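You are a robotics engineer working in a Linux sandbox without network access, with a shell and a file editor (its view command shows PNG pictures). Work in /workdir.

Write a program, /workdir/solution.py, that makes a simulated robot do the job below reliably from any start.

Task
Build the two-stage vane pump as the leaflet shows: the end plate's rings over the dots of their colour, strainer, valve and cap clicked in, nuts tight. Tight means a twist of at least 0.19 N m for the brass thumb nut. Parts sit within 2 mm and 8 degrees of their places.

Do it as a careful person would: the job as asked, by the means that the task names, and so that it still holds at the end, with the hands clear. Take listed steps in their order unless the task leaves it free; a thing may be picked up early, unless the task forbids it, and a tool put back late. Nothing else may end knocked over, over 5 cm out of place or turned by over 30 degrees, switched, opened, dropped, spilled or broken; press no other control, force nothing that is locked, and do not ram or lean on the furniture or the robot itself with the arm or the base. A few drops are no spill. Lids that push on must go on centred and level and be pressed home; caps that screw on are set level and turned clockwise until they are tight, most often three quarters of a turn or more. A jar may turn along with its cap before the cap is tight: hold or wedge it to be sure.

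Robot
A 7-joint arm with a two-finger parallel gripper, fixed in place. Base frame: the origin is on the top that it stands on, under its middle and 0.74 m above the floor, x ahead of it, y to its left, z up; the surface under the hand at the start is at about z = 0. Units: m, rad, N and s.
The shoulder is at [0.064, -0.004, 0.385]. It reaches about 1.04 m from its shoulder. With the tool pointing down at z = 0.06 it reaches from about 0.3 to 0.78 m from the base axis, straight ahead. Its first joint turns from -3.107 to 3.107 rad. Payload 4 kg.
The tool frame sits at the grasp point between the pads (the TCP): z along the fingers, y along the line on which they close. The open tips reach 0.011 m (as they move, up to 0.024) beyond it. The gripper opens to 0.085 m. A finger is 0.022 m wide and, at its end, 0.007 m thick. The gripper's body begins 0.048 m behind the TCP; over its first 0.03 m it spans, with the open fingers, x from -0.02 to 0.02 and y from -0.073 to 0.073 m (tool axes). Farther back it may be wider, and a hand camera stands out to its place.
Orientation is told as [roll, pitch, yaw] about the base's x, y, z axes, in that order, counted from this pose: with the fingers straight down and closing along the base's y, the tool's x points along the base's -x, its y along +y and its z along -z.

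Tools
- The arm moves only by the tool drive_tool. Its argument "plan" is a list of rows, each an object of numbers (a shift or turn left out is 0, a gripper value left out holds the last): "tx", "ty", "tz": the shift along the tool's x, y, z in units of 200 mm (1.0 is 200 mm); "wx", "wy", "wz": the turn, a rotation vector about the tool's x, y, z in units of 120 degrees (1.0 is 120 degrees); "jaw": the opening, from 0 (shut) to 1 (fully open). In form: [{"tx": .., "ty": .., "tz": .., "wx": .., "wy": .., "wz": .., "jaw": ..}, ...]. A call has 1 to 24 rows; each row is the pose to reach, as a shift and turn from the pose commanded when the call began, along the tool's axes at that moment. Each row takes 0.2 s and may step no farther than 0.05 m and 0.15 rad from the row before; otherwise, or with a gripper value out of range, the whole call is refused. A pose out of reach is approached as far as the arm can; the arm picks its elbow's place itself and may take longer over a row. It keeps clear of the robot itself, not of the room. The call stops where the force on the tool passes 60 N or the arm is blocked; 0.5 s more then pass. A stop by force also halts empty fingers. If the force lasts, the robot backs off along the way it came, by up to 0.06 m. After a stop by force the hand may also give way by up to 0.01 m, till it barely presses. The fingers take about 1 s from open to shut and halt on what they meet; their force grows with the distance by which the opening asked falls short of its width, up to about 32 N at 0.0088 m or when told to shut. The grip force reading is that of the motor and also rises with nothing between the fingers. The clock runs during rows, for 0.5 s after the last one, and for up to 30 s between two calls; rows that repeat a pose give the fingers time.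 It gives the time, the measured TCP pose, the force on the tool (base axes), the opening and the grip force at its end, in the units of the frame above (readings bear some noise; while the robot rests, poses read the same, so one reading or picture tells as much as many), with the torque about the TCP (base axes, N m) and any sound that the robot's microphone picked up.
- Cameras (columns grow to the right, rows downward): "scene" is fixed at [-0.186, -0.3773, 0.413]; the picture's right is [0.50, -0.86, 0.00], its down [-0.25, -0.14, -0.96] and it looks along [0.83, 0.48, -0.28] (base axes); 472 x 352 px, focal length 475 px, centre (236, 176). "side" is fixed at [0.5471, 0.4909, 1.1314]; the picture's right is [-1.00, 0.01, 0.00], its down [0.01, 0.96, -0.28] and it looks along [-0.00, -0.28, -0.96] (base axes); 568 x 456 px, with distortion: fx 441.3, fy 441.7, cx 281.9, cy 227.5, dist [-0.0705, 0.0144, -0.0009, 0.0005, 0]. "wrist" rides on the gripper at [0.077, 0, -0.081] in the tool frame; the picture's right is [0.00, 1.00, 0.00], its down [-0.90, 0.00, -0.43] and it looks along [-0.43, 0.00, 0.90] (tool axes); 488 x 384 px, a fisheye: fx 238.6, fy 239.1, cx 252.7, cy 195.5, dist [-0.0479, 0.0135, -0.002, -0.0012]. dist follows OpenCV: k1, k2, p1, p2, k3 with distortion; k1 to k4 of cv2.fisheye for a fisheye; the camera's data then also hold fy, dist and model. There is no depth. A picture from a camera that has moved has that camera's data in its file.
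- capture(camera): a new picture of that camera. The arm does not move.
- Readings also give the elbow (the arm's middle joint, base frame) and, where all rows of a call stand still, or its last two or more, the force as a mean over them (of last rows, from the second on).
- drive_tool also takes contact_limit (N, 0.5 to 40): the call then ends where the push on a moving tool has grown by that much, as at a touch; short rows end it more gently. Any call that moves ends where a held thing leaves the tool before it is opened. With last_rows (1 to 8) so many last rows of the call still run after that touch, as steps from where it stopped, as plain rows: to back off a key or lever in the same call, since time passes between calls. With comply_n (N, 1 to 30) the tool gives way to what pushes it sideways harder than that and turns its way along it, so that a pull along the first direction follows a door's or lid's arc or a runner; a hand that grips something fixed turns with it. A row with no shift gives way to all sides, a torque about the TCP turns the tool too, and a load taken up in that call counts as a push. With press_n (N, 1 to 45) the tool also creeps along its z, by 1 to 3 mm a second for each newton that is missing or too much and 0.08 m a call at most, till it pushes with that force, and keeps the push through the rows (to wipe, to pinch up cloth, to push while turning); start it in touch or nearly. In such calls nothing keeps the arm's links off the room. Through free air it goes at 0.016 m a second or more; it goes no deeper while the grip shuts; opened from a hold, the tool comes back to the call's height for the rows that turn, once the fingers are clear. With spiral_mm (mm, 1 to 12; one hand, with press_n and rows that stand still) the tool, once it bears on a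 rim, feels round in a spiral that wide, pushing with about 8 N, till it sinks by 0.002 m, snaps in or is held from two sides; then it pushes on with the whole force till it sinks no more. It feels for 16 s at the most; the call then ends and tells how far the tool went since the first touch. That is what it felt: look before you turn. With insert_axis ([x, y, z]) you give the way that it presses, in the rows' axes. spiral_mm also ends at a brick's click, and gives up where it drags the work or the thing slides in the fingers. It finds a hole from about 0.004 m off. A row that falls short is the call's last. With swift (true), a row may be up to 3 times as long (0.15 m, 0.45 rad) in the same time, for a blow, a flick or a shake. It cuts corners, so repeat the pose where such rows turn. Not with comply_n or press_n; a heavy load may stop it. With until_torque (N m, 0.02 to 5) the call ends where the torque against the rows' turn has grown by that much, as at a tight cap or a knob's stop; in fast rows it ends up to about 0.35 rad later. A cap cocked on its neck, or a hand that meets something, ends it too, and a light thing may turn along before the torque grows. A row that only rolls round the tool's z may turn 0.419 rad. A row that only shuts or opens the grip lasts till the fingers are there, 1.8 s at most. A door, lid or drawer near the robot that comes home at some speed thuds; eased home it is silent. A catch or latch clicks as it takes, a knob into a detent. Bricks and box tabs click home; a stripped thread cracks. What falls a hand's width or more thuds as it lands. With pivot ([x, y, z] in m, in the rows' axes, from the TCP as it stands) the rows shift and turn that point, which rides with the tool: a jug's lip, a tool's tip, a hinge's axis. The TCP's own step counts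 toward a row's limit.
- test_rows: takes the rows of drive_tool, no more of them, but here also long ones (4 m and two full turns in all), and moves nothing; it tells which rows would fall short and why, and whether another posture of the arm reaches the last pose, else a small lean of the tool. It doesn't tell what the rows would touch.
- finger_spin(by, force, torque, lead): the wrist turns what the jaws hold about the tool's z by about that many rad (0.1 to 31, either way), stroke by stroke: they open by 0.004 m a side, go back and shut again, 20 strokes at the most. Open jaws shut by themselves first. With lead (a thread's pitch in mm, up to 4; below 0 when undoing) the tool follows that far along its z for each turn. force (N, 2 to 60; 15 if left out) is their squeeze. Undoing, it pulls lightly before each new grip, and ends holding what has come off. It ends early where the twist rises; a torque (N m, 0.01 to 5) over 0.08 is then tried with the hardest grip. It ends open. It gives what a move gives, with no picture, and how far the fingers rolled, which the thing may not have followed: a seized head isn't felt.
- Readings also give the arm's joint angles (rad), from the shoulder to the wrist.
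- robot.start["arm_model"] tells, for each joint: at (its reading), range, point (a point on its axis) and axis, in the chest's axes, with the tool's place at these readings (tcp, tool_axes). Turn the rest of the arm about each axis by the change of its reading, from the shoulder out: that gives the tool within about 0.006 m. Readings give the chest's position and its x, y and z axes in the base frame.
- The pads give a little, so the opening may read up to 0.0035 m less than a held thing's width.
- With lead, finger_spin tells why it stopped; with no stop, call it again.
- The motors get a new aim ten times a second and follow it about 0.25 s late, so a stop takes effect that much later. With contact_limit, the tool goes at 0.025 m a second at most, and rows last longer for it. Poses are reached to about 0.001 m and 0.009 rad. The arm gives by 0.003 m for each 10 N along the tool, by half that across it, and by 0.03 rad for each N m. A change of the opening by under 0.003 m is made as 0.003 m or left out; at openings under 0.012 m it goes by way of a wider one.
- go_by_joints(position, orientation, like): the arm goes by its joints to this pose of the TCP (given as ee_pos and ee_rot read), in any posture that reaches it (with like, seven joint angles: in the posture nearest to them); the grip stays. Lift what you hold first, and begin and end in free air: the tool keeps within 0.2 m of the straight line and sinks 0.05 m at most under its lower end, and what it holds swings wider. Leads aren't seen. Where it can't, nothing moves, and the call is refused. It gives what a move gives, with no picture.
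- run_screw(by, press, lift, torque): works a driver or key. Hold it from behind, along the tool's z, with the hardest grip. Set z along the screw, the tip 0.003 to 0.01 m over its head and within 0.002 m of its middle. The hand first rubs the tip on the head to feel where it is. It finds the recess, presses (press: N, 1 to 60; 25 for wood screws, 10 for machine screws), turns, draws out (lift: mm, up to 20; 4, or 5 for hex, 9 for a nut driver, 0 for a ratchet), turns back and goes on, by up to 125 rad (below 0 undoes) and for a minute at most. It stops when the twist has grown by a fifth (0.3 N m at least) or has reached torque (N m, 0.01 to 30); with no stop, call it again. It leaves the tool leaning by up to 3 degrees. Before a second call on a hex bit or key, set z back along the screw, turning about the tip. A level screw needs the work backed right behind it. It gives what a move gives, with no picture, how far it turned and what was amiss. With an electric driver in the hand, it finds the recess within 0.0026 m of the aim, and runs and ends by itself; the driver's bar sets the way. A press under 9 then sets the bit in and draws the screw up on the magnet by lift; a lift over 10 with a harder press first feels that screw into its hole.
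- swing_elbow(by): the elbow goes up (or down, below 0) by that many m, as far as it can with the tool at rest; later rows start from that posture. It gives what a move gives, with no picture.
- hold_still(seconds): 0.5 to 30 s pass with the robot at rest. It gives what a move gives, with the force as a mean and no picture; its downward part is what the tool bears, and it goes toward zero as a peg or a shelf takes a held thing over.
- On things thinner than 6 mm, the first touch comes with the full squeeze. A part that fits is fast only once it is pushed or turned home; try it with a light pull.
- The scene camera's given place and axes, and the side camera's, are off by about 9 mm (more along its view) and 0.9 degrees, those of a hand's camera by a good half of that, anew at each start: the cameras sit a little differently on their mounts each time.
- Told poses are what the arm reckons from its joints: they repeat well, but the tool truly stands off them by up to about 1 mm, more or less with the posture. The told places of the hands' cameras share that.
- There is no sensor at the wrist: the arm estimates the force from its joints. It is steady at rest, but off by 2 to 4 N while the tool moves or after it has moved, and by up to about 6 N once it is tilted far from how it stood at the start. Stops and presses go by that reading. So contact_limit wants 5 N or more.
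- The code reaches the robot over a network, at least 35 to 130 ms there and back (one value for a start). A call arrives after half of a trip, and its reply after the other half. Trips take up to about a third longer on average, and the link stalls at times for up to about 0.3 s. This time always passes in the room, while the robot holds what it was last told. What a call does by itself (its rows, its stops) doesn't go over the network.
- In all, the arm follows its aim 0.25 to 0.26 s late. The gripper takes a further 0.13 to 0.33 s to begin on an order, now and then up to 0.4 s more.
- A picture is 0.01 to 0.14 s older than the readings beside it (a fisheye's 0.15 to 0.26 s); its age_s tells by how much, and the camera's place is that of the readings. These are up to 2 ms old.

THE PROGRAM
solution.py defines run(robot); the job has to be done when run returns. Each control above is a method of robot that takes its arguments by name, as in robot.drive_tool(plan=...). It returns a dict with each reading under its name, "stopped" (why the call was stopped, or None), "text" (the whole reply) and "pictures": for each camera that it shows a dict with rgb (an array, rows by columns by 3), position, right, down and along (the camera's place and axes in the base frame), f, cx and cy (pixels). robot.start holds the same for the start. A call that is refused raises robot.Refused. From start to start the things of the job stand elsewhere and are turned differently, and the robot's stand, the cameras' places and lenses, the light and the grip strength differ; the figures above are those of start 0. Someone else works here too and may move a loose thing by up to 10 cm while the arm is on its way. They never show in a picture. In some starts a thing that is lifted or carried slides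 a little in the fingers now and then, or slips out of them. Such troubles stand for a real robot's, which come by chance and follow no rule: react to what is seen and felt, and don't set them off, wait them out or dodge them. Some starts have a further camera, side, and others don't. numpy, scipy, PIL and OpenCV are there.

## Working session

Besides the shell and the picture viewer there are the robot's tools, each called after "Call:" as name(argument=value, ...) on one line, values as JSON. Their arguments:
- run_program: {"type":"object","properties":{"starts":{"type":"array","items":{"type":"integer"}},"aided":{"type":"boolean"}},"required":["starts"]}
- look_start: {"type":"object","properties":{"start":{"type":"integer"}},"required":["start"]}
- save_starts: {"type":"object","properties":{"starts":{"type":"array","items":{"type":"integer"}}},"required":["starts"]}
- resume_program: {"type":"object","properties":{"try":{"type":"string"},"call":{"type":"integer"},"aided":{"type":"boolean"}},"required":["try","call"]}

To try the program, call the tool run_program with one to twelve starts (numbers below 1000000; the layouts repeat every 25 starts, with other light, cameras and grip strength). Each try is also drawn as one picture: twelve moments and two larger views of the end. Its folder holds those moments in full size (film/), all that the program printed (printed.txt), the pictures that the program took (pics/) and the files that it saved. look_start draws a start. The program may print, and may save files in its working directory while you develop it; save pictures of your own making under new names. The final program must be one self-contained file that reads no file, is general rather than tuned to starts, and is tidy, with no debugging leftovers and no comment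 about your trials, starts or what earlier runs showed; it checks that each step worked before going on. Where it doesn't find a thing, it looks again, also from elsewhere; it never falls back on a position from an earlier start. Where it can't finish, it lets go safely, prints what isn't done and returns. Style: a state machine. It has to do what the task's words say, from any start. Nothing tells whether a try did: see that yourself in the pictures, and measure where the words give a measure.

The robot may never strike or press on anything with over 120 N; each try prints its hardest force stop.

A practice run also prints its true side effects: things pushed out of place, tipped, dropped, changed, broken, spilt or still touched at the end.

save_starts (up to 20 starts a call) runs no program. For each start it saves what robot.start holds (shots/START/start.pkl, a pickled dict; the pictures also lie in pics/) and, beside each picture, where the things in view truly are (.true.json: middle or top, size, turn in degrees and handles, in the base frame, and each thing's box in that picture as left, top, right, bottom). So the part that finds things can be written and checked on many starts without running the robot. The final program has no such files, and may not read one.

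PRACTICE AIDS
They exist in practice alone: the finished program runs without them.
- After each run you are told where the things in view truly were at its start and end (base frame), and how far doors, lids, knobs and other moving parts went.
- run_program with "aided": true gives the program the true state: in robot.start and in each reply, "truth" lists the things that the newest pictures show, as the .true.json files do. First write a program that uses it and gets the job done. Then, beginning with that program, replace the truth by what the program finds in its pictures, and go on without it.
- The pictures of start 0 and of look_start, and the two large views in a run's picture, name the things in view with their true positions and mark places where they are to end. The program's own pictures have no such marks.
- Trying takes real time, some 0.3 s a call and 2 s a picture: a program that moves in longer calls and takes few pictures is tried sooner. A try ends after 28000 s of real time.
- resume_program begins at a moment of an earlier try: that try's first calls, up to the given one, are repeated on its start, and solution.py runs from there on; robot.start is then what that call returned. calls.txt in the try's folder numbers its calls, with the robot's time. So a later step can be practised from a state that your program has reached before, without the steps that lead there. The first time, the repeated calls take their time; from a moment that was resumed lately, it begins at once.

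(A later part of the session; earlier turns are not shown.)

```bash
cd /workdir && cat src/d_view.py src/g_arm.py
```

```text
# ---------------------------------------------------------------------------------------------
# Pictures and edge fitting
# ---------------------------------------------------------------------------------------------

LENS_REACH = 1.02          # rad off the axis up to which the fisheye gives a usable picture


def sample(image, pixels):
    """Bilinear samples of an image at an array of pixel positions (at least two-dimensional)."""
    grid = np.ascontiguousarray(pixels, np.float32)
    return cv2.remap(image, grid, None, cv2.INTER_LINEAR, borderMode=cv2.BORDER_REPLICATE)


class Camera:
    """The wrist camera: its lens, where it is said to sit and where it is found to sit."""

    def __init__(self, picture, tool):
        self.focal = np.array([picture["f"], picture["fy"]])
        self.centre = np.array([picture["cx"], picture["cy"]])
        self.bend = np.concatenate([np.asarray(picture["dist"])[::-1], [1.0]])
        self.size = np.array(picture["rgb"].shape[1::-1])
        self.told_mount = inverse(tool) @ self.told_pose(picture)
        self.mount = self.told_mount

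    @staticmethod
    def told_pose(picture):
        pose = shift(*picture["position"])
        axes = np.column_stack([picture["right"], picture["down"], picture["along"]])
        pose[:3, :3] = Rotation.from_matrix(axes).as_matrix()
        return pose

    def project(self, points):
        """The pixels of points given in the camera's frame."""
        radius = np.maximum(np.hypot(points[..., 0], points[..., 1]), 1e-9)
        angle = np.minimum(np.arctan2(radius, points[..., 2]), 1.6)
        scale = angle * np.polyval(self.bend, angle ** 2) / radius
        return self.centre + self.focal * points[..., :2] * scale[..., None]

    def rays(self, pixels):
        offset = (pixels - self.centre) / self.focal
        bent = np.maximum(np.linalg.norm(offset, axis=-1, keepdims=True), 1e-9)
        angle = bent
        for _ in range(6):
            angle = bent / np.polyval(self.bend, angle ** 2)
        return np.concatenate([offset * np.sin(angle) / bent, np.cos(angle)], axis=-1)

    def shows(self, pixels):
        in_frame = np.all((pixels > 4) & (pixels < self.size - 5), axis=-1)
        offset = np.linalg.norm((pixels - self.centre) / self.focal, axis=-1)
        return in_frame & (offset < LENS_REACH)

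    def hand_mask(self, gap, widen):
        """The pixels that the hand covers, widened by so many pixels."""
        mask = np.zeros(self.size[::-1], np.uint8)
        for body in hand_bodies(gap):
            for block in body.shape.solids[:5 if body.shape is HAND_BODY else None]:
                outline, _ = block.outline(8 * MM)
                outline = np.vstack([outline] + [[centre] for centre, _ in block.corners()])
                heights = np.linspace(max(block.low, -0.11), block.high, 4)
                points = np.vstack([raised(outline, z) for z in heights])
                points = carry(inverse(self.mount) @ body.pose, points)
                points = points[points[:, 2] > 10 * MM]
                if len(points) > 2 and block.at[0] < 50 * MM:
                    hull = cv2.convexHull(np.round(self.project(points) * 16).astype(np.int32))
                    cv2.fillConvexPoly(mask, hull, 1, shift=4)
        return cv2.dilate(mask, np.ones((2 * widen + 1,) * 2, np.uint8)) > 0


class View:
    """One wrist picture with the tool's pose and the opening at that moment."""

    def __init__(self, camera, picture, gap):
        self.camera, self.gap = camera, gap
        self.tool = camera.told_pose(picture) @ inverse(camera.told_mount)
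        self.image = cv2.GaussianBlur(picture["rgb"].astype(np.float32) / 255, (0, 0), 0.5)
        grain = self.image - cv2.GaussianBlur(self.image, (0, 0), 1.0)
        self.noise = max(float(np.median(np.abs(grain[60:220, 120:370]))), 0.0012)

    @property
    def pose(self):
        return self.tool @ self.camera.mount

    @property
    def eye(self):
        return place_of(self.pose)

    def project(self, points):
        return self.camera.project(carry(inverse(self.pose), points))

    def at_height(self, pixels, height):
        """Where the rays through pixels meet a level plane."""
        rays = self.camera.rays(np.asarray(pixels, float)) @ self.pose[:3, :3].T
        return self.eye + rays * (height - self.eye[2]) / np.minimum(rays[..., 2:], -1e-3)

    def sees(self, points, others=()):
        """Which points are in the picture and hidden neither by the hand nor by other bodies."""
        seen = self.camera.shows(self.project(points))
        hand = [Body("hand", self.tool @ b.pose, b.shape) for b in hand_bodies(self.gap)[1:]]
        hand.append(Body("hand", self.tool, PALM))
        for bodies, margin in ((hand, 0.8 * MM), (others, 0.3 * MM)):
            for body in bodies:
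                seen[seen] = ~body.hides(points[seen], self.eye, margin)
        return seen

    def edge_points(self, body, others=()):
        """The points and tangents (in the body's frame) of the edges that this view shows."""
        eye = carry(inverse(body.pose), self.eye)
        points, tangents = body.shape.edges(eye)
        seen = ~body.shape.hides(points, eye)
        seen[seen] = self.sees(carry(body.pose, points[seen]), others)
        return points[seen], tangents[seen]

    def edge_steps(self, pixels, normals, reach):
        """For each pixel, how far along its normal the likeliest edge lies, and its strength."""
        offsets = np.arange(-reach - 1.5, reach + 1.6, 0.5)
        across = pixels[:, None] + offsets[:, None] * normals[:, None]
        along = (normals[:, ::-1] * [-1, 1])[:, None]
        profile = sum(sample(self.image, across + k * along) for k in (-1, 0, 1)) / 3
        slope = np.linalg.norm(profile[:, 2:] - profile[:, :-2], axis=2)
        before, here, after = slope[:, :-2], slope[:, 1:-1], slope[:, 2:]
        offsets = offsets[2:-2]
        merit = np.sqrt(here) * (here >= before) * (here > after) / (1 + (offsets / reach) ** 2)
        best = (np.arange(len(pixels)), merit.argmax(axis=1))
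        bend = np.minimum(before[best] - 2 * here[best] + after[best], -1e-6)
        step = offsets[best[1]] + np.clip(0.25 * (before[best] - after[best]) / bend, -0.25, 0.25)
        strength = np.clip(here[best] / (8 * self.noise) - 0.4, 0, 1) * (merit[best] > 0)
        return step, strength


PALM = Shape(*HAND_BODY.solids[:3], step=50)


@dataclass
class Fit:
    """The outcome of an edge fit; support is the share of the shown edges that were found."""
    values: np.ndarray
    support: float
    count: int
    spread: np.ndarray


def pixels_and_normals(camera, pose, points, tangents):
    pixels = camera.project(carry(pose, points))
    along = camera.project(carry(pose, points + 0.2 * MM * tangents)) - pixels
    length = np.maximum(np.linalg.norm(along, axis=1, keepdims=True), 1e-9)
    return pixels, along[:, ::-1] * [-1, 1] / length


def fit_edges(sightings, doubt, reaches, values):
    """Finds the values that lay model edges on picture edges.

    A sighting is (view, points, tangents, placing); placing(values) is the pose of the points in
    the camera's frame.  The values are expected to lie within their doubt of zero.
    Each round looks for edges as many pixels to each side as its reach.
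    """
    sightings = [s for s in sightings if len(s[1]) > 3]
    doubt = np.asarray(doubt, float)
    if not sightings:
        return Fit(values, 0.0, 0, doubt)
    for reach in reaches:
        slopes, steps, strengths = [], [], []
        for view, points, tangents, placing in sightings:
            pixels, normals = pixels_and_normals(view.camera, placing(values), points, tangents)
            step, strength = view.edge_steps(pixels, normals, reach)
            moved = np.stack([carry(placing(values + 1e-3 * change), points)
                              for change in np.diag(doubt)])
            slopes.append(np.sum((view.camera.project(moved) - pixels) * normals, axis=2).T * 1e3)
            steps.append(step)
            strengths.append(strength)
        slope, step, strength = np.vstack(slopes), np.hstack(steps), np.hstack(strengths)
        change = np.zeros(len(doubt))
        for width in np.array([0.8, 0.5, 0.35, 0.3]) * reach:
            weight = strength / (1 + ((step - slope @ change) / width) ** 2) ** 2
            normal = slope.T @ (slope * weight[:, None]) + np.eye(len(doubt))
            change = np.linalg.solve(normal, slope.T @ (weight * step) - values / doubt)
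        values = values + change * doubt
    found = strength * np.exp(-0.5 * ((step - slope @ change) / 0.6) ** 2)
    return Fit(values, found.mean(), len(found), np.sqrt(np.diag(np.linalg.inv(normal))) * doubt)


WIDE, NARROW = (6, 5, 4, 3, 2), (2.5, 2, 1.5, 1.5)


def refine(body, views, others=(), doubt=(5, 5, 0, 0, 0, 8), rounds=(WIDE, NARROW), axes=None):
    """Moves a body onto its edges in the views and returns the fit.

    The doubt is that of its shift (mm) and its turn about its middle (degrees), along the base's
    axes or those of the given pose; a zero holds that freedom.
    """
    doubt = np.array(doubt) * np.repeat([MM, DEG], 3)
    free = np.eye(6)[:, doubt > 0]
    frame = np.eye(4) if axes is None else axes.copy()
    frame[:3, 3] = body.middle
    first = body.pose
    gone = np.zeros(free.shape[1])

    def moved(values):
        return frame @ nudge(free @ values) @ inverse(frame) @ first

    for reaches in rounds:
        sightings = [(view, *view.edge_points(body, others),
                      lambda values, back=inverse(view.pose): back @ moved(values))
                     for view in views]
        fit = fit_edges(sightings, doubt[doubt > 0], reaches, gone)
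        gone = fit.values
        body.pose = moved(gone)
    return fit


def calibrate(base, views, rounds=((8, 6, 5), WIDE, NARROW)):
    """Finds the camera's true mount, and the base's place, from views all round the base."""
    camera = views[0].camera
    doubt = np.array([6 * MM] * 3 + [DEG] * 3 + [10 * MM, 10 * MM, MM, 0.1 * DEG, 0.1 * DEG, 3 * DEG])
    first, values = base.pose, np.zeros(12)

    def placing(view):
        return lambda x: (inverse(view.tool @ camera.told_mount @ nudge(x[:6]))
                          @ first @ nudge(x[6:]))

    for reaches in rounds:
        sightings = [(view, *view.edge_points(base), placing(view)) for view in views]
        fit = fit_edges(sightings, doubt, reaches, values)
        values = fit.values
        camera.mount, base.pose = camera.told_mount @ nudge(values[:6]), first @ nudge(values[6:])
    return fit


# ---------------------------------------------------------------------------------------------
# The arm
# ---------------------------------------------------------------------------------------------

SHOULDER = np.array([0.06, 0.0, 0.385])
UPPER_ARM, FOREARM, WRIST_TO_TOOL = 0.4208, 0.3143, 0.3095
JOINT_LOW = np.array([-2.9, -2.1, -3.0, 0.22, -2.9, -1.95, -2.85])
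JOINT_HIGH = np.array([2.9, 2.1, 3.0, 2.48, 2.9, 1.95, 2.85])
STIFFNESS = np.array([6.7, 6.7, 3.3]) / MM      # N/m along the tool's axes
TOOL_DOWN = turn(y=np.pi)


def tool_pose(place, yaw, lean=0.0):
    """The tool with its camera on the side of the yaw; a lean points the fingers to that side."""
    return shift(*place) @ turn(z=yaw + np.pi) @ turn(y=lean) @ TOOL_DOWN


def bearing(place):
    return np.arctan2(place[1] - SHOULDER[1], place[0] - SHOULDER[0])


def outreach(place):
    return np.hypot(place[0] - SHOULDER[0], place[1] - SHOULDER[1])


def around_shoulder(angle, distance, height):
    return np.append(SHOULDER[:2] + distance * heading(angle), height)


def joints_for(tool):
    """Joint angles that reach a tool pose with the elbow up, or None."""
    wrist = carry(tool, -WRIST_TO_TOOL * UP) - SHOULDER
    bend = (wrist @ wrist - UPPER_ARM ** 2 - FOREARM ** 2) / (2 * UPPER_ARM * FOREARM)
    if abs(bend) > 1:
        return None
    swing, elbow = np.arctan2(wrist[1], wrist[0]), np.arccos(bend)
    lift = (np.arctan2(np.hypot(*wrist[:2]), wrist[2])
            - np.arctan2(FOREARM * np.sin(elbow), UPPER_ARM + FOREARM * bend))
    rest = inverse(turn(z=swing) @ turn(y=lift + elbow)) @ tool @ turn(z=np.pi)
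    roll, pitch = np.arctan2(rest[1, 2], rest[0, 2]), np.arccos(np.clip(rest[2, 2], -1, 1))
    spin = yaw_of(turn(y=-pitch) @ turn(z=-roll) @ rest)
    choices = [np.array([swing, lift, 0, elbow, wrap(flip - roll), side * pitch, wrap(flip - spin)])
               for flip, side in ((0, 1), (np.pi, -1))]
    choices = [q for q in choices if np.all(q > JOINT_LOW) and np.all(q < JOINT_HIGH)]
    return min(choices, key=strain, default=None)


def strain(joints):
    """How far the wrist is twisted from its easiest posture."""
    return abs(joints[4]) + 0.5 * abs(joints[6])


def arm_at(joints):
    """The elbow's place, the wrist's place and the tool's pose at some joint angles."""
    elbow = (shift(*SHOULDER) @ turn(z=joints[0]) @ turn(y=joints[1]) @ turn(z=-joints[2])
             @ shift(z=UPPER_ARM))
    wrist = elbow @ turn(y=joints[3]) @ turn(z=-joints[4]) @ shift(z=FOREARM)
    tool = wrist @ turn(y=joints[5]) @ turn(z=np.pi - joints[6]) @ shift(z=WRIST_TO_TOOL)
    return place_of(elbow), place_of(wrist), tool


def between(start, end, pace=40 * MM):
    """Poses along the straight line after a start up to an end, at most a pace apart."""
    way, angles = place_of(end) - place_of(start), turn_of(inverse(start) @ end)
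    count = int(max(1, np.ceil(np.linalg.norm(way) / pace),
                    np.ceil(np.linalg.norm(angles) / min(0.13, 10 * pace))))
    return [shift(*way * k / count) @ start @ turn(*angles * k / count)
            for k in range(1, count + 1)]


class Arm:
    """The robot's controls in terms of poses; aim is the pose that it was last told."""

    def __init__(self, robot):
        self.robot = robot
        self.note(robot.start)
        self.aim = self.tool
        tool = shift(*robot.start["ee_pos"])
        axes = np.array(robot.start["arm_model"]["tool_axes"]).T
        tool[:3, :3] = Rotation.from_matrix(axes).as_matrix()
        self.camera = Camera(robot.start["pictures"]["wrist"], tool)

    def note(self, reply):
        self.reply = reply
        self.tool = shift(*reply["ee_pos"])
        self.tool[:3, :3] = Rotation.from_euler("xyz", reply["ee_rot"]).as_matrix()
        self.tool = self.tool @ TOOL_DOWN
        self.gap = reply["finger_gap"]
        self.force = np.array(reply["ft_force"])
        self.joints = np.array(reply["joint angles"])

    def drive(self, poses, gap=None, **options):
        """Runs through poses; returns whether it got through without a stop."""
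        for first in range(0, len(poses), 24):
            rows = []
            for pose in poses[first:first + 24]:
                step = inverse(self.aim) @ pose
                numbers = np.concatenate([place_of(step) / 0.2, turn_of(step) / (120 * DEG)])
                rows.append(dict(zip(("tx", "ty", "tz", "wx", "wy", "wz"), numbers.tolist())))
                if gap is not None:
                    rows[-1]["jaw"] = float(np.clip(gap / FULL_GAP, 0, 1))
            self.note(self.robot.drive_tool(plan=rows, **options))
            if self.reply["stopped"]:
                self.aim = self.tool
                return False
            self.aim = pose
        return True

    def line(self, pose, pace=40 * MM, gap=None, **options):
        return self.drive(between(self.aim, pose, pace), gap, **options)

    def settle(self, pose, within=0.3 * MM):
        """Goes to a pose in free air and corrects what the joints' friction leaves over."""
        self.line(pose, pace=10 * MM)
        for _ in range(4):
            miss = inverse(self.tool) @ pose
            if (np.linalg.norm((place_of(pose) - place_of(self.tool))[:2]) < within
                    and np.linalg.norm(turn_of(miss)) < 0.008):
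                break
            self.line(self.aim @ nudge(0.7 * np.concatenate([place_of(miss), turn_of(miss)])))
        self.aim = pose

    def lift(self, height, pace=40 * MM):
        """Goes straight up into free air, where the tool stands at its aim again."""
        free = self.line(shift(z=height) @ self.aim, pace)
        if apart(self.aim, self.tool) > 1.5 * MM:
            self.aim = self.tool
        return free

    def press(self, force, spiral=None):
        """Pushes straight down, feeling round in a spiral if its width is given."""
        options = dict(spiral_mm=spiral / MM) if spiral else {}
        self.drive([self.aim] * 5, press_n=force, insert_axis=(-self.aim[2, :3]).tolist(), **options)
        push = self.tool[2, :3] * max(self.force[2], 0)
        self.aim = self.tool @ shift(*-push / STIFFNESS)

    def grip(self, gap):
        self.drive([self.aim], gap)

    def by_joints(self, pose):
        angles = Rotation.from_matrix((pose @ inverse(TOOL_DOWN))[:3, :3]).as_euler("xyz")
        self.note(self.robot.go_by_joints(position=place_of(pose).tolist(),
                                          orientation=angles.tolist(),
                                          like=joints_for(pose).tolist()))
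        self.aim = self.tool if self.reply["stopped"] else pose
        return not self.reply["stopped"]

    def look(self):
        self.drive([self.aim] * 2)
        picture = self.robot.capture(camera="wrist")["pictures"]["wrist"]
        return View(self.camera, picture, self.gap)
```

```bash
cd /workdir && cat src/h_plan.py
```

```text
# ---------------------------------------------------------------------------------------------
# Clearance and routes
# ---------------------------------------------------------------------------------------------

class Room:
    """The obstacles at one moment, as a cloud of points over the bench's top."""

    def __init__(self, bodies, floor, clutter=()):
        self.points = np.vstack([body.skin for body in bodies] + list(clutter))
        self.floor = floor
        self.tall = [body for body in bodies if body.kind == "leaflet"]

    def around(self, body, reach=20 * MM):
        """The distance from a body to the nearest obstacle, up to a reach."""
        near = np.sum((self.points - body.middle) ** 2, axis=1) < (body.shape.span + reach) ** 2
        return body.distance(self.points[near]).min(initial=reach)

    def hand_clearance(self, tool, gap, reach=20 * MM):
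        """The distance from the hand to the nearest obstacle, up to a reach."""
        points = carry(inverse(tool), self.points)
        points[:, 1] = np.abs(points[:, 1])
        least = reach
        for body in hand_bodies(round(gap, 3))[:4]:
            local = carry(inverse(body.pose), points)
            low = min(block.low for block in body.shape.solids)
            near = (np.all(np.abs(local[:, :2]) < body.shape.half + reach, axis=1)
                    & (local[:, 2] > low - reach) & (local[:, 2] < body.shape.height + reach))
            least = body.shape.distance(local[near]).min(initial=least)
        return min(least, carry(tool, hand_corners(round(gap, 3)))[:, 2].min() - self.floor)

    def arm_is_clear(self, joints):
        elbow, wrist, _ = arm_at(joints)
        bones = np.linspace(elbow, wrist, 10)
        return (wrist[2] > self.floor + 0.1
                and all(body.distance(bones).min() > 0.07 for body in self.tall))

    def is_free(self, tool, gap, margin, load=None):
        """Whether the hand, and a body that it holds (given in the tool frame), are clear."""
        if load and self.around(Body(load.kind, tool @ load.pose), 2 * margin) < margin:
            return False
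        return self.hand_clearance(tool, gap, 2 * margin) >= margin

    def allows(self, tool, gap, margin, load=None):
        joints = joints_for(tool)
        return (joints is not None and self.arm_is_clear(joints)
                and self.is_free(tool, gap, margin, load))


@lru_cache(maxsize=None)
def hand_corners(gap):
    return np.vstack([carry(body.pose, raised(block.at + block.half * sign * np.ones((2, 1)),
                                              [block.low, block.high]))
                      for body in hand_bodies(gap) for block in body.shape.solids
                      for sign in itertools.product((-1, 1), repeat=2)])


def is_straight(start, end):
    """Whether a move is better made on a line than by the joints."""
    return apart(start, end) < 0.25 and np.linalg.norm(turn_of(inverse(start) @ end)) < 0.12


def routes(start, goal):
    """Lists of poses that lead from a start to a goal, the shortest first."""
    def lifted(pose, height):
        return shift(z=max(0, height - pose[2, 3])) @ pose

    def parked(pose):
        angle = bearing(place_of(pose))
        return tool_pose(around_shoulder(angle, 0.4, 0.33), angle)

    yield [goal]
    for height in (0.14, 0.2, 0.28, 0.36):
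        yield [lifted(start, height), goal]
        yield [lifted(goal, height), goal]
        yield [lifted(start, height), lifted(goal, height), goal]
    for first, last in itertools.product(
            ([], [lifted(start, 0.2)], [start @ shift(z=-0.08)]),
            ([], [lifted(goal, 0.2)], [goal @ shift(z=-0.08)])):
        yield first + [parked(start)] + last + [goal]
        yield first + [parked(goal)] + last + [goal]
        yield first + [parked(start), parked(goal)] + last + [goal]


def leg_is_free(room, start, joints, end, gap, load):
    """Whether one leg of a route stays clear; its margin grows with the distance from its ends."""
    last = joints_for(end)
    if last is None:
        return False
    if is_straight(start, end):
        return all(room.allows(pose, gap, 4 * MM, load) for pose in between(start, end, 15 * MM))
    count = 4 + int(np.abs(last - joints).max() * 8 + apart(start, end) / (30 * MM))
    for part in spread(count, 1, least=1):
        posture = joints + part * (last - joints)
        tool = arm_at(posture)[2]
        margin = min(30 * MM, 4 * MM + 0.3 * min(apart(tool, start), apart(tool, end)))
        if not (room.arm_is_clear(posture) and room.is_free(tool, gap, margin, load)):
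            return False
    return True


def free_routes(room, start, joints, goal, gap, load=None):
    for route in routes(start, goal):
        route = [pose for pose, before in zip(route, [start] + route) if not np.allclose(pose, before)]
        postures = [joints] + [joints_for(pose) for pose in route]
        if all(posture is not None for posture in postures) and all(
                leg_is_free(room, *leg, gap, load) for leg in zip([start] + route, postures, route)):
            yield route


# ---------------------------------------------------------------------------------------------
# Grasps
# ---------------------------------------------------------------------------------------------

HOVER = 55 * MM            # the hand stands so far over a grasp while it looks
TIP_CLEAR = 1.2 * MM       # the fingertips keep so far over what a part rests on
LEANS = np.array([0, 10, -10, 20, -20, 30, -30, 38, -38, 45, -45, 52, -52]) * DEG
TURNS = np.arange(24) * 15 * DEG


@dataclass
class Goal:
    """Where a held part is let go.

    On its way down the part meets its guide when it is a stroke above that pose.  The fingers
    stay above the deck.  With a repeat angle the pose may be turned by multiples of it.
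    """
    pose: np.ndarray
    deck: float
    stroke: float = 0.0
    repeat: float = 0.0
    on_pump: bool = False


@dataclass
class Transfer:
    """A way to take a part and put it down: hold is the part's pose in the tool frame."""
    hold: np.ndarray
    width: float
    opening: float
    target: np.ndarray
    goal: Goal


STANDING, LYING, INVERTED = "standing", "lying", "inverted"


def attitude(part):
    if abs(part.pose[2, 2]) < 0.7:
        return LYING
    return INVERTED if part.kind in ONE_WAY_UP and part.pose[2, 2] < 0 else STANDING


def resting(kind, pose, spot):
    """The pose, turned like the one given, of a part whose middle is over a spot that it rests on."""
    body = Body(kind, pose)
    return shift(*spot[:2] - body.middle[:2], spot[2] - body.skin[:, 2].min()) @ pose


def flipped(kind, pose):
    return pose @ shift(z=SHAPES[kind].height) @ turn(x=np.pi)


def closings(part):
    """The tool yaws at which level jaws fit a part, each with the part's width there."""
    axes, size = part.pose[:3, :3], np.append(2 * part.shape.half, part.shape.height)
    if part.kind in ROUND and abs(axes[2, 2]) > 0.85:
        return [(yaw_of(part.pose) + angle, size[0]) for angle in TURNS]
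    if part.kind in ROUND:
        return [(np.arctan2(axes[1, 2], axes[0, 2]) + angle, size[0]) for angle in (0, np.pi)]
    return [(np.arctan2(axes[1, k], axes[0, k]) + angle, size[k])
            for k in range(3) if abs(axes[2, k]) < 0.3 and size[k] < FULL_GAP - 15 * MM
            for angle in (-np.pi / 2, np.pi / 2)]


def grip_zone(kind):
    """Points of a part that the pads ought to cover."""
    shape = SHAPES[kind]
    half = np.minimum(shape.half, 4 * MM) * (kind not in ROUND)
    heights = np.linspace(GRIP_FROM.get(kind, 0), shape.height, 30)
    return np.array(list(itertools.product(*(np.linspace(-h, h, 3) for h in half), heights)))


def holds(part, tool, width, target, deck):
    """Holds with the tool turned as given, each with the share of the grip zone that it covers."""
    zone = grip_zone(part.kind)
    centred = inverse(moved_to(tool, carry(part.pose, zone.mean(axis=0)))) @ part.pose
    zone, tip = carry(centred, zone), tip_reach(width)
    sides, depths = np.array([0, -2, 2, -4, 4, -6, 6, -8, 8]) * MM, np.arange(-12, 20, 0.5) * MM
    side, depth = np.meshgrid(sides, depths, indexing="ij")
    cover = np.mean((np.abs(zone[:, 0] - side[..., None]) < PAD_HALF_WIDTH - 1.5 * MM)
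                    & (zone[:, 2] < depth[..., None]) & (zone[:, 2] > depth[..., None] - 24 * MM), 2)
    for pose, level in ((part.pose, part.skin[:, 2].min()), (target, deck)):
        up = (pose @ inverse(centred))[2]
        lowest = up[3] + up[0] * side + up[2] * depth - abs(up[0]) * PAD_HALF_WIDTH
        cover[lowest < level + TIP_CLEAR] = 0
    found = []
    for row, side in zip(cover, sides):
        best = row.argmax()
        found += [(row[k] - 15 * abs(side), row[k], shift(-side, 0, tip - depths[k]) @ centred)
                  for k in (best, best - 6, best - 12) if k >= 0 and row[k] > max(0.15, 0.5 * row[best])]
    return [(cover, hold) for _, cover, hold in sorted(found, key=lambda f: -f[0])]


def turnings(part, goal, reference):
    """The ways to turn a part into a goal's attitude about the jaws' line, the easiest first.

    Each is the tool's pose at the part, the part's width and its pose at the goal.
    """
    found = []
    poses = [part.pose] + ([] if part.kind in ONE_WAY_UP else [flipped(part.kind, part.pose)])
    for (yaw, width), lean in itertools.product(closings(part), LEANS):
        tool = tool_pose(part.middle, yaw, lean) @ shift(z=-15 * MM)
        joints = joints_for(tool)
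        if joints is None:
            continue
        for pose in poses:
            up = tool[:3, :3].T @ pose[:3, :3] @ goal.pose[2, :3]
            last_lean = np.arctan2(up[0], -up[2])
            if abs(up[1]) > 0.3 or abs(last_lean) > 92 * DEG:
                continue
            first = tool_pose((0, 0, 0), reference, last_lean) @ inverse(tool) @ pose
            first = yaw_of(first @ inverse(goal.pose))
            for angle in TURNS:
                if goal.repeat and abs(wrap(first + angle, goal.repeat)) > 2 * DEG:
                    continue
                spin = first + angle
                spin = spin - wrap(spin, goal.repeat) if goal.repeat else spin
                cost = (abs(lean) + abs(last_lean) + 0.5 * (lean ** 2 + last_lean ** 2)
                        + 0.1 * strain(joints) + 0.5 * abs(wrap(angle, np.pi)) + 0.05 * abs(wrap(angle)))
                found.append((cost, tool, width, pose, spin))
    for _, tool, width, pose, spin in sorted(found, key=lambda f: f[0]):
        middle = carry(goal.pose, part.shape.middle)
        target = shift(*middle) @ turn(z=spin) @ shift(*-middle) @ goal.pose
        yield tool, width, Body(part.kind, pose), target


def shaft_is_free(room, tool, gaps, height, margin):
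    """Whether the hand can go straight up from a pose at each of some openings."""
    return all(room.allows(shift(z=rise) @ tool, gap, margin)
               for rise in (0, height, *np.arange(10 * MM, height, 15 * MM)) for gap in gaps)


def plan_transfer(room, part, goal, reference, margin, tries=60):
    """The easiest grasp that has room both at the part and at the goal, or None."""
    for tool, width, held, target in turnings(part, goal, reference):
        tries -= 1
        if tries < 0:
            break
        if joints_for(target @ inverse(held.pose) @ tool) is None:
            continue
        for _, hold in holds(held, tool, width, target, goal.deck):
            if not shaft_is_free(room, target @ inverse(hold), [width + 8 * MM, width],
                                 goal.stroke + 30 * MM, margin):
                continue
            for opening in (width + 18 * MM, width + 8 * MM):
                if shaft_is_free(room, held.pose @ inverse(hold), [opening, width], HOVER, margin):
                    part.pose = held.pose
                    return Transfer(hold, width, opening, target, goal)
    return None


def staging_goals(room, part, base):
    """Free spots within easy reach, with the attitude that brings a part nearer to its step."""
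    spots = plan_grid((-0.36, -0.16), (0.36, 0.14), 20 * MM).reshape(-1, 2)
    spots = carry(base.pose, raised(spots, 0.0))
    spots[:, 2] = room.floor
    free = cKDTree(room.points[:, :2]).query(spots[:, :2])[0] - part.shape.radius
    reach = np.linalg.norm(spots[:, :2] - SHOULDER[:2], axis=1)
    cost = (4 * np.maximum(0.07 - free, 0) + 2 * np.maximum(np.abs(reach - 0.52) - 0.08, 0)
            + 0.1 * np.linalg.norm(spots - part.middle, axis=1))
    cost[(free < 25 * MM) | (np.linalg.norm(spots - part.middle, axis=1) < 30 * MM)] = np.inf
    chosen = []
    for spot in spots[np.argsort(cost)[:np.isfinite(cost).sum()]]:
        if len(chosen) < 4 and all(np.linalg.norm(spot - other) > 60 * MM for other in chosen):
            chosen.append(spot)
    for spot in chosen:
        if part.kind not in ("valve", "strainer") and attitude(part) != INVERTED:
            yield Goal(shift(*spot), room.floor)
    for spot in chosen:
        if attitude(part) != STANDING:
            pose = part.pose if attitude(part) == LYING else turn(y=-np.pi / 2)
            pose = turn(z=bearing(spot) - np.arctan2(-pose[1, 2], -pose[0, 2])) @ pose
            yield Goal(resting(part.kind, pose, spot), room.floor, repeat=2 * np.pi)
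```

```bash
cd /workdir && cat src/k_job.py x_aid.py x_dev.py x_tab.py mk.py
```

```text
# ---------------------------------------------------------------------------------------------
# The job
# ---------------------------------------------------------------------------------------------

@dataclass(eq=False)
class Step:
    """One part of the leaflet.  Heights are those of its underside over the base's, in mm."""
    kind: str
    x: float
    y: float
    seat: float
    entry: float        # where it meets the shaft, the studs or its hole
    deck: float         # the top of the stack under the fingers
    fall: float = 0.0   # it is let go so far over its seat


def leaflet_steps():
    shaft, studs = 96, 132
    both = (-1, 1)
    return [
        Step("tall rotor", 0, SHAFT_Y, 36.4, shaft, 36.4),
        Step("tall stator", 0, 0, 36.4, studs, 36.4),
        *(Step("tall vane", side * VANE_X, SHAFT_Y, 36.4, 66.4, 66.4, fall=12) for side in both),
        Step("middle plate", 0, 0, 66.4, studs, 66.4),
        Step("short rotor", 0, SHAFT_Y, 74.4, shaft, 74.4),
        Step("short stator", 0, 0, 74.4, studs, 74.4),
        *(Step("short vane", side * VANE_X, SHAFT_Y, 74.4, 92.4, 92.4, fall=10) for side in both),
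        Step("end plate", 0, 0, 92.4, studs, 92.4),
        Step("cap", 0, 0, 94.4, 102.4, 102.4),
        Step("valve", PORT_X, 0, 94.4, 102.4, 102.4),
        Step("strainer", -PORT_X, 0, 94.4, 102.4, 102.4),
        *(Step("spacer", side * STUD_X, 0, 102.4, studs, 102.4) for side in both),
        *(Step("nut", side * STUD_X, 0, 118.4, studs, 118.4) for side in both)]


class Trouble(Exception):
    """Something that the present state can't deal with."""


class Assembler:
    """The state machine: each state is a method that returns the next one."""

    def __init__(self, robot):
        self.robot, self.arm = robot, Arm(robot)
        self.stand = Body("robot stand", np.eye(4))
        self.base = None
        self.things = []        # what lies on the bench
        self.built = []         # what sits on the base
        self.steps = leaflet_steps()
        self.part = self.transfer = self.hold = None

    def run(self, state=None):
        state = state or self.find_base
        while state:
            self.entering(state)  # dev
            state = state()

    # ----- helpers -----

    def others(self, *without):
        return [body for body in [self.base] + self.built + self.things if body not in without]

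    def room(self, *without):
        return Room([self.stand] + self.others(*without), self.base.pose[2, 3])

    def travel(self, goal):
        arm = self.arm
        load = None if self.hold is None else Body(self.part.kind, self.hold)
        room = self.room(self.part) if load else self.room()
        for route in free_routes(room, arm.aim, arm.joints, goal, arm.gap, load):
            start = arm.aim
            self.say('route', len(route))  # dev
            try:
                if all(arm.line(pose) if is_straight(arm.aim, pose) else arm.by_joints(pose)
                       for pose in route):
                    return
                raise Trouble("the arm was stopped on its way")
            except self.robot.Refused as why:
                self.say('refused', why)  # dev
                if arm.aim is not start:
                    return self.travel(goal)
        raise Trouble("there is no free way")

    def aimed(self, target, distance, yaw, lean):
        """The tool pose at which the camera looks at a target from a distance."""
        tool = tool_pose((0, 0, 0), yaw, lean)
        camera = tool @ self.arm.camera.mount
        return shift(*(target - carry(camera, distance * UP))) @ tool

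    def seat_of(self, step, rise=0.0):
        return self.base.pose @ shift(step.x * MM, step.y * MM, (step.seat + rise) * MM)

    def goal_of(self, step):
        return Goal(self.seat_of(step, step.fall), self.base.pose[2, 3] + step.deck * MM,
                    (step.entry - step.seat - step.fall) * MM, repeat_angle(step.kind), True)

    def far_yaw(self):
        """The direction along the base that points away from the robot."""
        away = bearing(place_of(self.base.pose))
        return away + wrap(yaw_of(self.base.pose) - away, np.pi)

    # ----- states -----

    def calibrate(self):
        middle, views = carry(self.base.pose, 50 * MM * UP), []
        for angle, lean, distance in ((-90, 0, 0.25), (0, 25, 0.25), (0, 0, 0.23), (90, -25, 0.24),
                                      (90, 0, 0.23)):
            self.travel(self.aimed(middle, distance, self.far_yaw() + angle * DEG, lean * DEG))
            views.append(self.arm.look())
        fit = calibrate(self.base, views)
        self.say('calibrated', fit.values / np.repeat([MM, DEG, MM, DEG], 3), fit.support)  # dev
        return self.survey

    def choose(self):
        """Picks the part for the next step, and the grasp that takes it there or to a free spot."""
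        if not self.steps:
            return self.retreat
        step = self.steps[0]
        parts = [body for body in self.things if body.kind == step.kind]
        parts.sort(key=lambda body: (body is not self.part, apart(body.pose, self.base.pose)))
        for margin in (3 * MM, 1 * MM):
            for self.part in parts:
                self.transfer = plan_transfer(self.room(self.part), self.part, self.goal_of(step),
                                              self.far_yaw(), margin)
                if self.transfer:
                    return self.approach
        for margin in (3 * MM, 1 * MM):
            for self.part in parts:
                self.transfer = self.plan_staging(margin)
                if self.transfer:
                    return self.approach
        raise Trouble(f"the {step.kind} can't be grasped")

    def plan_staging(self, margin):
        part, room = self.part, self.room(self.part)
        for goal in staging_goals(room, part, self.base):
            transfer = plan_transfer(room, part, goal, bearing(place_of(goal.pose)), margin, tries=25)
            if transfer:
                return transfer
        return None

    def approach(self):
        """Goes over the part and looks where exactly it lies."""
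        arm, part, transfer = self.arm, self.part, self.transfer
        planned = part.pose
        self.say('plan', part.kind, 'hold', place_of(transfer.hold) / MM, 'up', transfer.hold[:3, 2], transfer.goal.on_pump, transfer.opening)  # dev
        self.travel(shift(z=HOVER) @ planned @ inverse(transfer.hold))
        arm.grip(transfer.opening)
        view = arm.look()
        fit = refine(part, [view], self.others(part), doubt=(4, 4, 0, 0, 0, 6))
        self.keep(view, 'hover', fit, planned)  # dev
        if fit.support < 0.4:
            return self.survey
        return self.grasp

    def grasp(self):
        arm, part, transfer = self.arm, self.part, self.transfer
        tool = part.pose @ inverse(transfer.hold)
        arm.settle(shift(z=20 * MM) @ tool, within=0.6 * MM)
        if not arm.line(tool, pace=5 * MM, contact_limit=8):
            raise Trouble("the fingers met something")
        arm.grip(0.0)
        self.hold = inverse(arm.tool) @ part.pose
        self.say('gripped', arm.gap, arm.reply['finger_force'], place_of(self.hold) / MM, arm.force)  # dev
        self.hold = transfer.hold @ shift(*place_of(inverse(transfer.hold) @ self.hold))
        self.hold[1, 3] = transfer.hold[1, 3]
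        arm.line(shift(z=10 * MM) @ tool, pace=5 * MM)
        arm.line(shift(z=HOVER) @ tool, pace=20 * MM)
        return self.bring

    def holds_part(self):
        return abs(self.arm.gap - self.transfer.width + 1.5 * MM) < 3 * MM

    def tool_at(self, rise):
        return shift(z=rise) @ self.transfer.target @ inverse(self.hold)

    def rise(self):
        """How far the held part is above its target."""
        return (self.arm.tool @ self.hold)[2, 3] - self.transfer.target[2, 3]

    def bring(self):
        """Carries the part over its goal and looks how it sits in the hand."""
        arm, part, goal = self.arm, self.part, self.transfer.goal
        self.travel(self.tool_at(goal.stroke + 20 * MM))
        view = arm.look()
        if not self.holds_part():
            raise Trouble("the part is gone")
        part.pose = expected = view.tool @ self.hold
        fit = refine(part, [view], doubt=(1, 0.2, 1.5, 0.3, 2, 2 if "rotor" in part.kind else 0.3),
                     axes=view.tool)
        self.keep(view, 'hand', fit, expected)  # dev
        self.hold = inverse(view.tool) @ part.pose
        return self.insert if goal.on_pump else self.set_down

    def set_down(self):
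        arm = self.arm
        arm.settle(self.tool_at(5 * MM), within=1 * MM)
        arm.line(self.tool_at(-1 * MM), pace=2 * MM, contact_limit=5)
        self.let_go()
        self.part.pose = self.transfer.target
        return self.choose

    def let_go(self):
        self.arm.grip(self.transfer.width + 8 * MM)
        self.hold = None
        self.arm.lift(self.transfer.goal.stroke + 30 * MM, pace=15 * MM)

    def insert(self):
        arm, goal = self.arm, self.transfer.goal
        arm.settle(self.tool_at(goal.stroke + 3 * MM))
        self.say('settled', place_of(inverse(self.transfer.target) @ arm.tool @ self.hold) / MM, turn_of(inverse(self.transfer.target) @ arm.tool @ self.hold) / DEG, arm.force)  # dev
        for _ in range(4):
            aim = shift(z=-self.rise() - 1.5 * MM) @ arm.aim
            arm.line(aim, pace=5 * MM, contact_limit=8)
            self.say('down', place_of(inverse(self.transfer.target) @ arm.tool @ self.hold) / MM, arm.force, arm.reply['stopped'], self.extra())  # dev
            if self.rise() < 1.5 * MM:
                break
            if self.part.kind == "nut":
                return self.screw
            arm.press(10, spiral=3 * MM)
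            self.say('spiral', place_of(inverse(self.transfer.target) @ arm.tool @ self.hold) / MM, arm.force, self.extra())  # dev
            if self.rise() < 1.5 * MM:
                break
        else:
            raise Trouble("it doesn't go in")
        if self.part.kind == "nut":
            return self.screw
        if self.part.kind in PLUGS:
            arm.press(30)
            self.say('press', place_of(inverse(self.transfer.target) @ arm.tool @ self.hold) / MM, arm.force, self.extra())  # dev
            arm.line(shift(z=1 * MM) @ arm.tool)
        self.let_go()
        return self.check

    def screw(self):
        arm = self.arm
        for _ in range(5):
            arm.note(self.robot.finger_spin(by=20, force=15, torque=0.3, lead=1.0))
            arm.aim = arm.tool
            self.say('spin', self.rise() / MM, arm.gap, self.extra())  # dev
            if "twist" in arm.reply["text"]:
                break
        self.let_go()
        return self.check

    def check(self):
        step, part = self.steps[0], self.part
        self.things.remove(part)
        part.pose = expected = shift(z=-step.fall * MM) @ self.transfer.target
        self.built.append(part)
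        self.arm.grip(FULL_GAP)
        view = self.arm.look()
        fit = refine(part, [view], self.others(part), doubt=(1, 1, 1, 0, 0, 3))
        self.keep(view, 'seat', fit, expected)  # dev
        self.steps.pop(0)
        return self.choose

    def retreat(self):
        self.travel(tool_pose(around_shoulder(bearing(place_of(self.base.pose)), 0.36, 0.33), self.far_yaw()))
        return None


def run(robot):
    Assembler(robot).run()
NAMES={'steel spacer':'spacer','inlet strainer':'strainer','exhaust valve':'valve','shaft cap':'cap','brass thumb nut':'nut'}
def from_truth(t,z0):
    k=NAMES.get(t['name'],t['name'])
    if k not in SHAPES: return None
    P=level_pose(*t['centre'][:2],t['foot_top_z'][0]+z0,t['yaw']*DEG)
    if t['tilt']>45: P=level_pose(*t['centre'][:2],SHAPES[k].half[0]+z0,t['yaw']*DEG+np.pi)@turn(y=np.pi/2)@shift(*-SHAPES[k].middle)
    return Body(k,P)
def _find_base(self):
    x,y,yaw=TAB[tuple(self.robot.start['ee_pos'])]; self.base=Body('base',level_pose(x,y,0,yaw))
    self.things=[Body('leaflet',self.base.pose@shift(-0.04,0.19,0)@turn(x=-29.6*DEG))]
    return self.calibrate
def survey(self):
    self.things=[b for b in self.things if b.kind=='leaflet']; seen={}; views=[]
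    for u in (-0.25,0.25):
        t=carry(self.base.pose,np.array([u,0,0]))
        for lean in (0.2,0.4,0.6,0,-0.2):
            T=self.aimed(t,0.36,bearing(t),lean)
            if self.room().allows(T,FULL_GAP,0.02): break
        self.travel(T); views.append(self.arm.look())
        for t in self.robot.truth: seen[t['name'],tuple(t['centre'])]=t
    for t in seen.values():
        b=from_truth(t,self.base.pose[2,3])
        if b and np.linalg.norm(b.middle[:2]-self.base.pose[:2,3])>0.05 or b and b.middle[2]<0.03: self.things.append(b)
    for b in self.things:
        if b.kind in PLUGS and attitude(b)==LYING:
            best=None
            for k in range(24):
                c=Body(b.kind,shift(*b.middle)@turn(z=k*15*DEG)@shift(*-b.middle)@b.pose); f=refine(c,views,doubt=(2,2,0,0,0,8))
                if best is None or f.support>best[0]: best=(f.support,c.pose,k)
            b.pose=best[1]; self.say(b.kind,best[0],best[2])
    self.say([b.kind for b in self.things])
    return self.choose
_find_base.__name__='find_base'
Assembler.find_base=_find_base; Assembler.survey=survey
import pickle,os,time,traceback,json
np.set_printoptions(precision=2,suppress=True,linewidth=200)
LOG=open('log.txt','w'); T0=time.time()
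class Counted:
    def __init__(s,robot,n=0): s.r=robot; s.n=n; s.start=robot.start; s.Refused=robot.Refused; s.truth={}
    def __getattr__(s,k):
        f=getattr(s.r,k)
        def call(**a):
            s.n+=1; o=f(**a)
            if k=='capture' and o.get('truth'): s.truth=o['truth']
            return o
        return call
def _say(self,*a): print(f"   [{self.robot.n} {self.arm.reply['clock']:.0f}s]",*a,file=LOG,flush=True)
def _entering(self,state):
    print(f"{state.__name__} [{self.robot.n} {self.arm.reply['clock']:.0f}s real {time.time()-T0:.0f} cpu {time.process_time():.0f}]",self.steps[0].kind if self.steps else '',file=LOG,flush=True)
    os.makedirs('st',exist_ok=True); r=self.robot; self.robot=self.arm.robot=None
    pickle.dump((state.__name__,self.__dict__),open(f'st/{r.n}.pkl','wb')); self.robot=self.arm.robot=r
def _extra(self):
    skip=('clock','ee_','ft_','finger_','joint','elbow','chest','mean force')
    return ' | '.join(l for l in self.arm.reply['text'].split('\n') if not l.startswith(skip))
def _keep(self,view,name,fit,expected):
    p=self.part; e=inverse(expected)@p.pose
    self.say(name,p.kind,'sup %.2f n %d'%(fit.support,fit.count),(carry(e,p.shape.middle)-p.shape.middle)/MM,turn_of(e)/DEG)
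    os.makedirs('k',exist_ok=True)
    pickle.dump(dict(view=small(view),part=(p.kind,p.pose),expected=expected,others=[(b.kind,b.pose) for b in self.others(p)]),open(f'k/{self.robot.n:04d}_{name}_{p.kind.replace(" ","_")}.pkl','wb'))
def small(view): return dict(image=(view.image*255).astype(np.float16),tool=view.tool,gap=view.gap,mount=view.camera.mount,noise=view.noise)
Assembler.say=_say; Assembler.entering=_entering; Assembler.extra=_extra; Assembler.keep=_keep
Shape.__reduce__=lambda s: (shape_named,(next(k for k,v in SHAPES.items() if v is s),))
def shape_named(k): return SHAPES[k]
def run(robot):
    register()
    res=json.load(open('/workdir/resume.json')) if os.path.exists('/workdir/resume.json') else None
    try:
        if res and robot.start['clock']>0:
            name,d=pickle.load(open(f"/workdir/runs/{res[0]}/st/{res[1]}.pkl",'rb'))
            a=Assembler.__new__(Assembler); a.__dict__.update(d); a.robot=a.arm.robot=Counted(robot,res[1])
            if len(res)>2: exec(res[2])
            a.run(getattr(a,name))
        else:
            a=Assembler(Counted(robot)); a.run()
    except Exception:
        traceback.print_exc(file=LOG); LOG.flush(); print('EXC',traceback.format_exc().strip().split('\n')[-1])
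TAB={(0.3733, 0.365, 0.3163): [0.517, 0.178, -2.347], (0.4713, -0.026, 0.3999): [0.485, 0.199, -2.359], (0.2545, 0.4751, 0.3045): [0.487, 0.143, -2.375], (0.4247, -0.339, 0.3308): [0.24, -0.521, 2.355], (0.4227, 0.1607, 0.3886): [0.48, 0.133, -2.354], (0.3487, 0.3607, 0.3994): [0.455, 0.097, -2.349], (0.5543, -0.1492, 0.3141): [0.489, 0.133, -2.35], (0.4547, 0.0682, 0.3938): [0.51, 0.161, -2.357], (0.5376, 0.0775, 0.3358): [0.551, 0.203, -2.342], (0.4806, 0.1535, 0.3222): [0.556, 0.206, -2.349], (0.5074, 0.1955, 0.356): [0.559, 0.206, -2.356], (0.3403, 0.3094, 0.3896): [0.555, 0.209, -2.393], (0.2696, 0.3721, 0.3441): [0.556, 0.2, -2.356], (0.3076, 0.4061, 0.3935): [0.443, 0.104, -2.316], (0.4386, -0.0137, 0.3915): [0.519, 0.171, -2.354], (0.4069, 0.348, 0.3397): [0.483, 0.206, -2.356], (0.4977, -0.0255, 0.3293): [0.524, 0.162, -2.343], (0.4538, 0.074, 0.3906): [0.521, 0.162, -2.359], (0.4185, -0.1904, 0.3993): [0.482, 0.127, -2.349], (0.4577, -0.2934, 0.3928): [0.413, 0.058, -2.33], (0.4584, -0.0359, 0.3983): [0.49, 0.209, -2.367], (0.491, -0.2525, 0.3517): [0.525, 0.159, -2.352], (0.2756, 0.4379, 0.3536): [0.45, 0.101, -2.366], (0.4724, -0.2608, 0.3342): [0.542, -0.251, 3.14], (0.2222, 0.3708, 0.3908): [0.486, 0.201, -2.338]}
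import sys,types
def register():
    m=types.ModuleType(Body.__module__); m.__dict__.update(globals()); sys.modules[Body.__module__]=m
import glob,sys,symtable,builtins,re
# usage: mk.py [extra files]  -> solution.py ; with no extras the "# dev" lines are left out
src=''.join(open(f).read() for f in sorted(glob.glob('/workdir/src/[a-w]_*.py')))
if len(sys.argv)==1: src=''.join(l for l in src.splitlines(True) if not l.rstrip().endswith('# dev'))
for f in sys.argv[1:]: src+='\n'+open(f).read()
open('/workdir/solution.py','w').write(src.rstrip()+'\n')
top=symtable.symtable(src,'s','exec'); known={s.get_name() for s in top.get_symbols() if s.is_assigned() or s.is_imported() or s.is_namespace()}|set(dir(builtins))
def walk(t):
    for s in t.get_symbols():
        if s.is_global() and s.is_referenced() and s.get_name() not in known: print('UNDEFINED',s.get_name(),'in',t.get_name())
    for c in t.get_children(): walk(c)
walk(top)
defs=set(re.findall(r'def (\w+)',src))|set(re.findall(r'\.(\w+)(?=[\w., \[\]]*=[^=])',src))|set(re.findall(r'^    (\w+):',src,re.M))
for n in set(re.findall(r'(?:self|arm|bench)\.(\w+)',src))-defs-{'__dict__'}: print('ATTR?',n)
```

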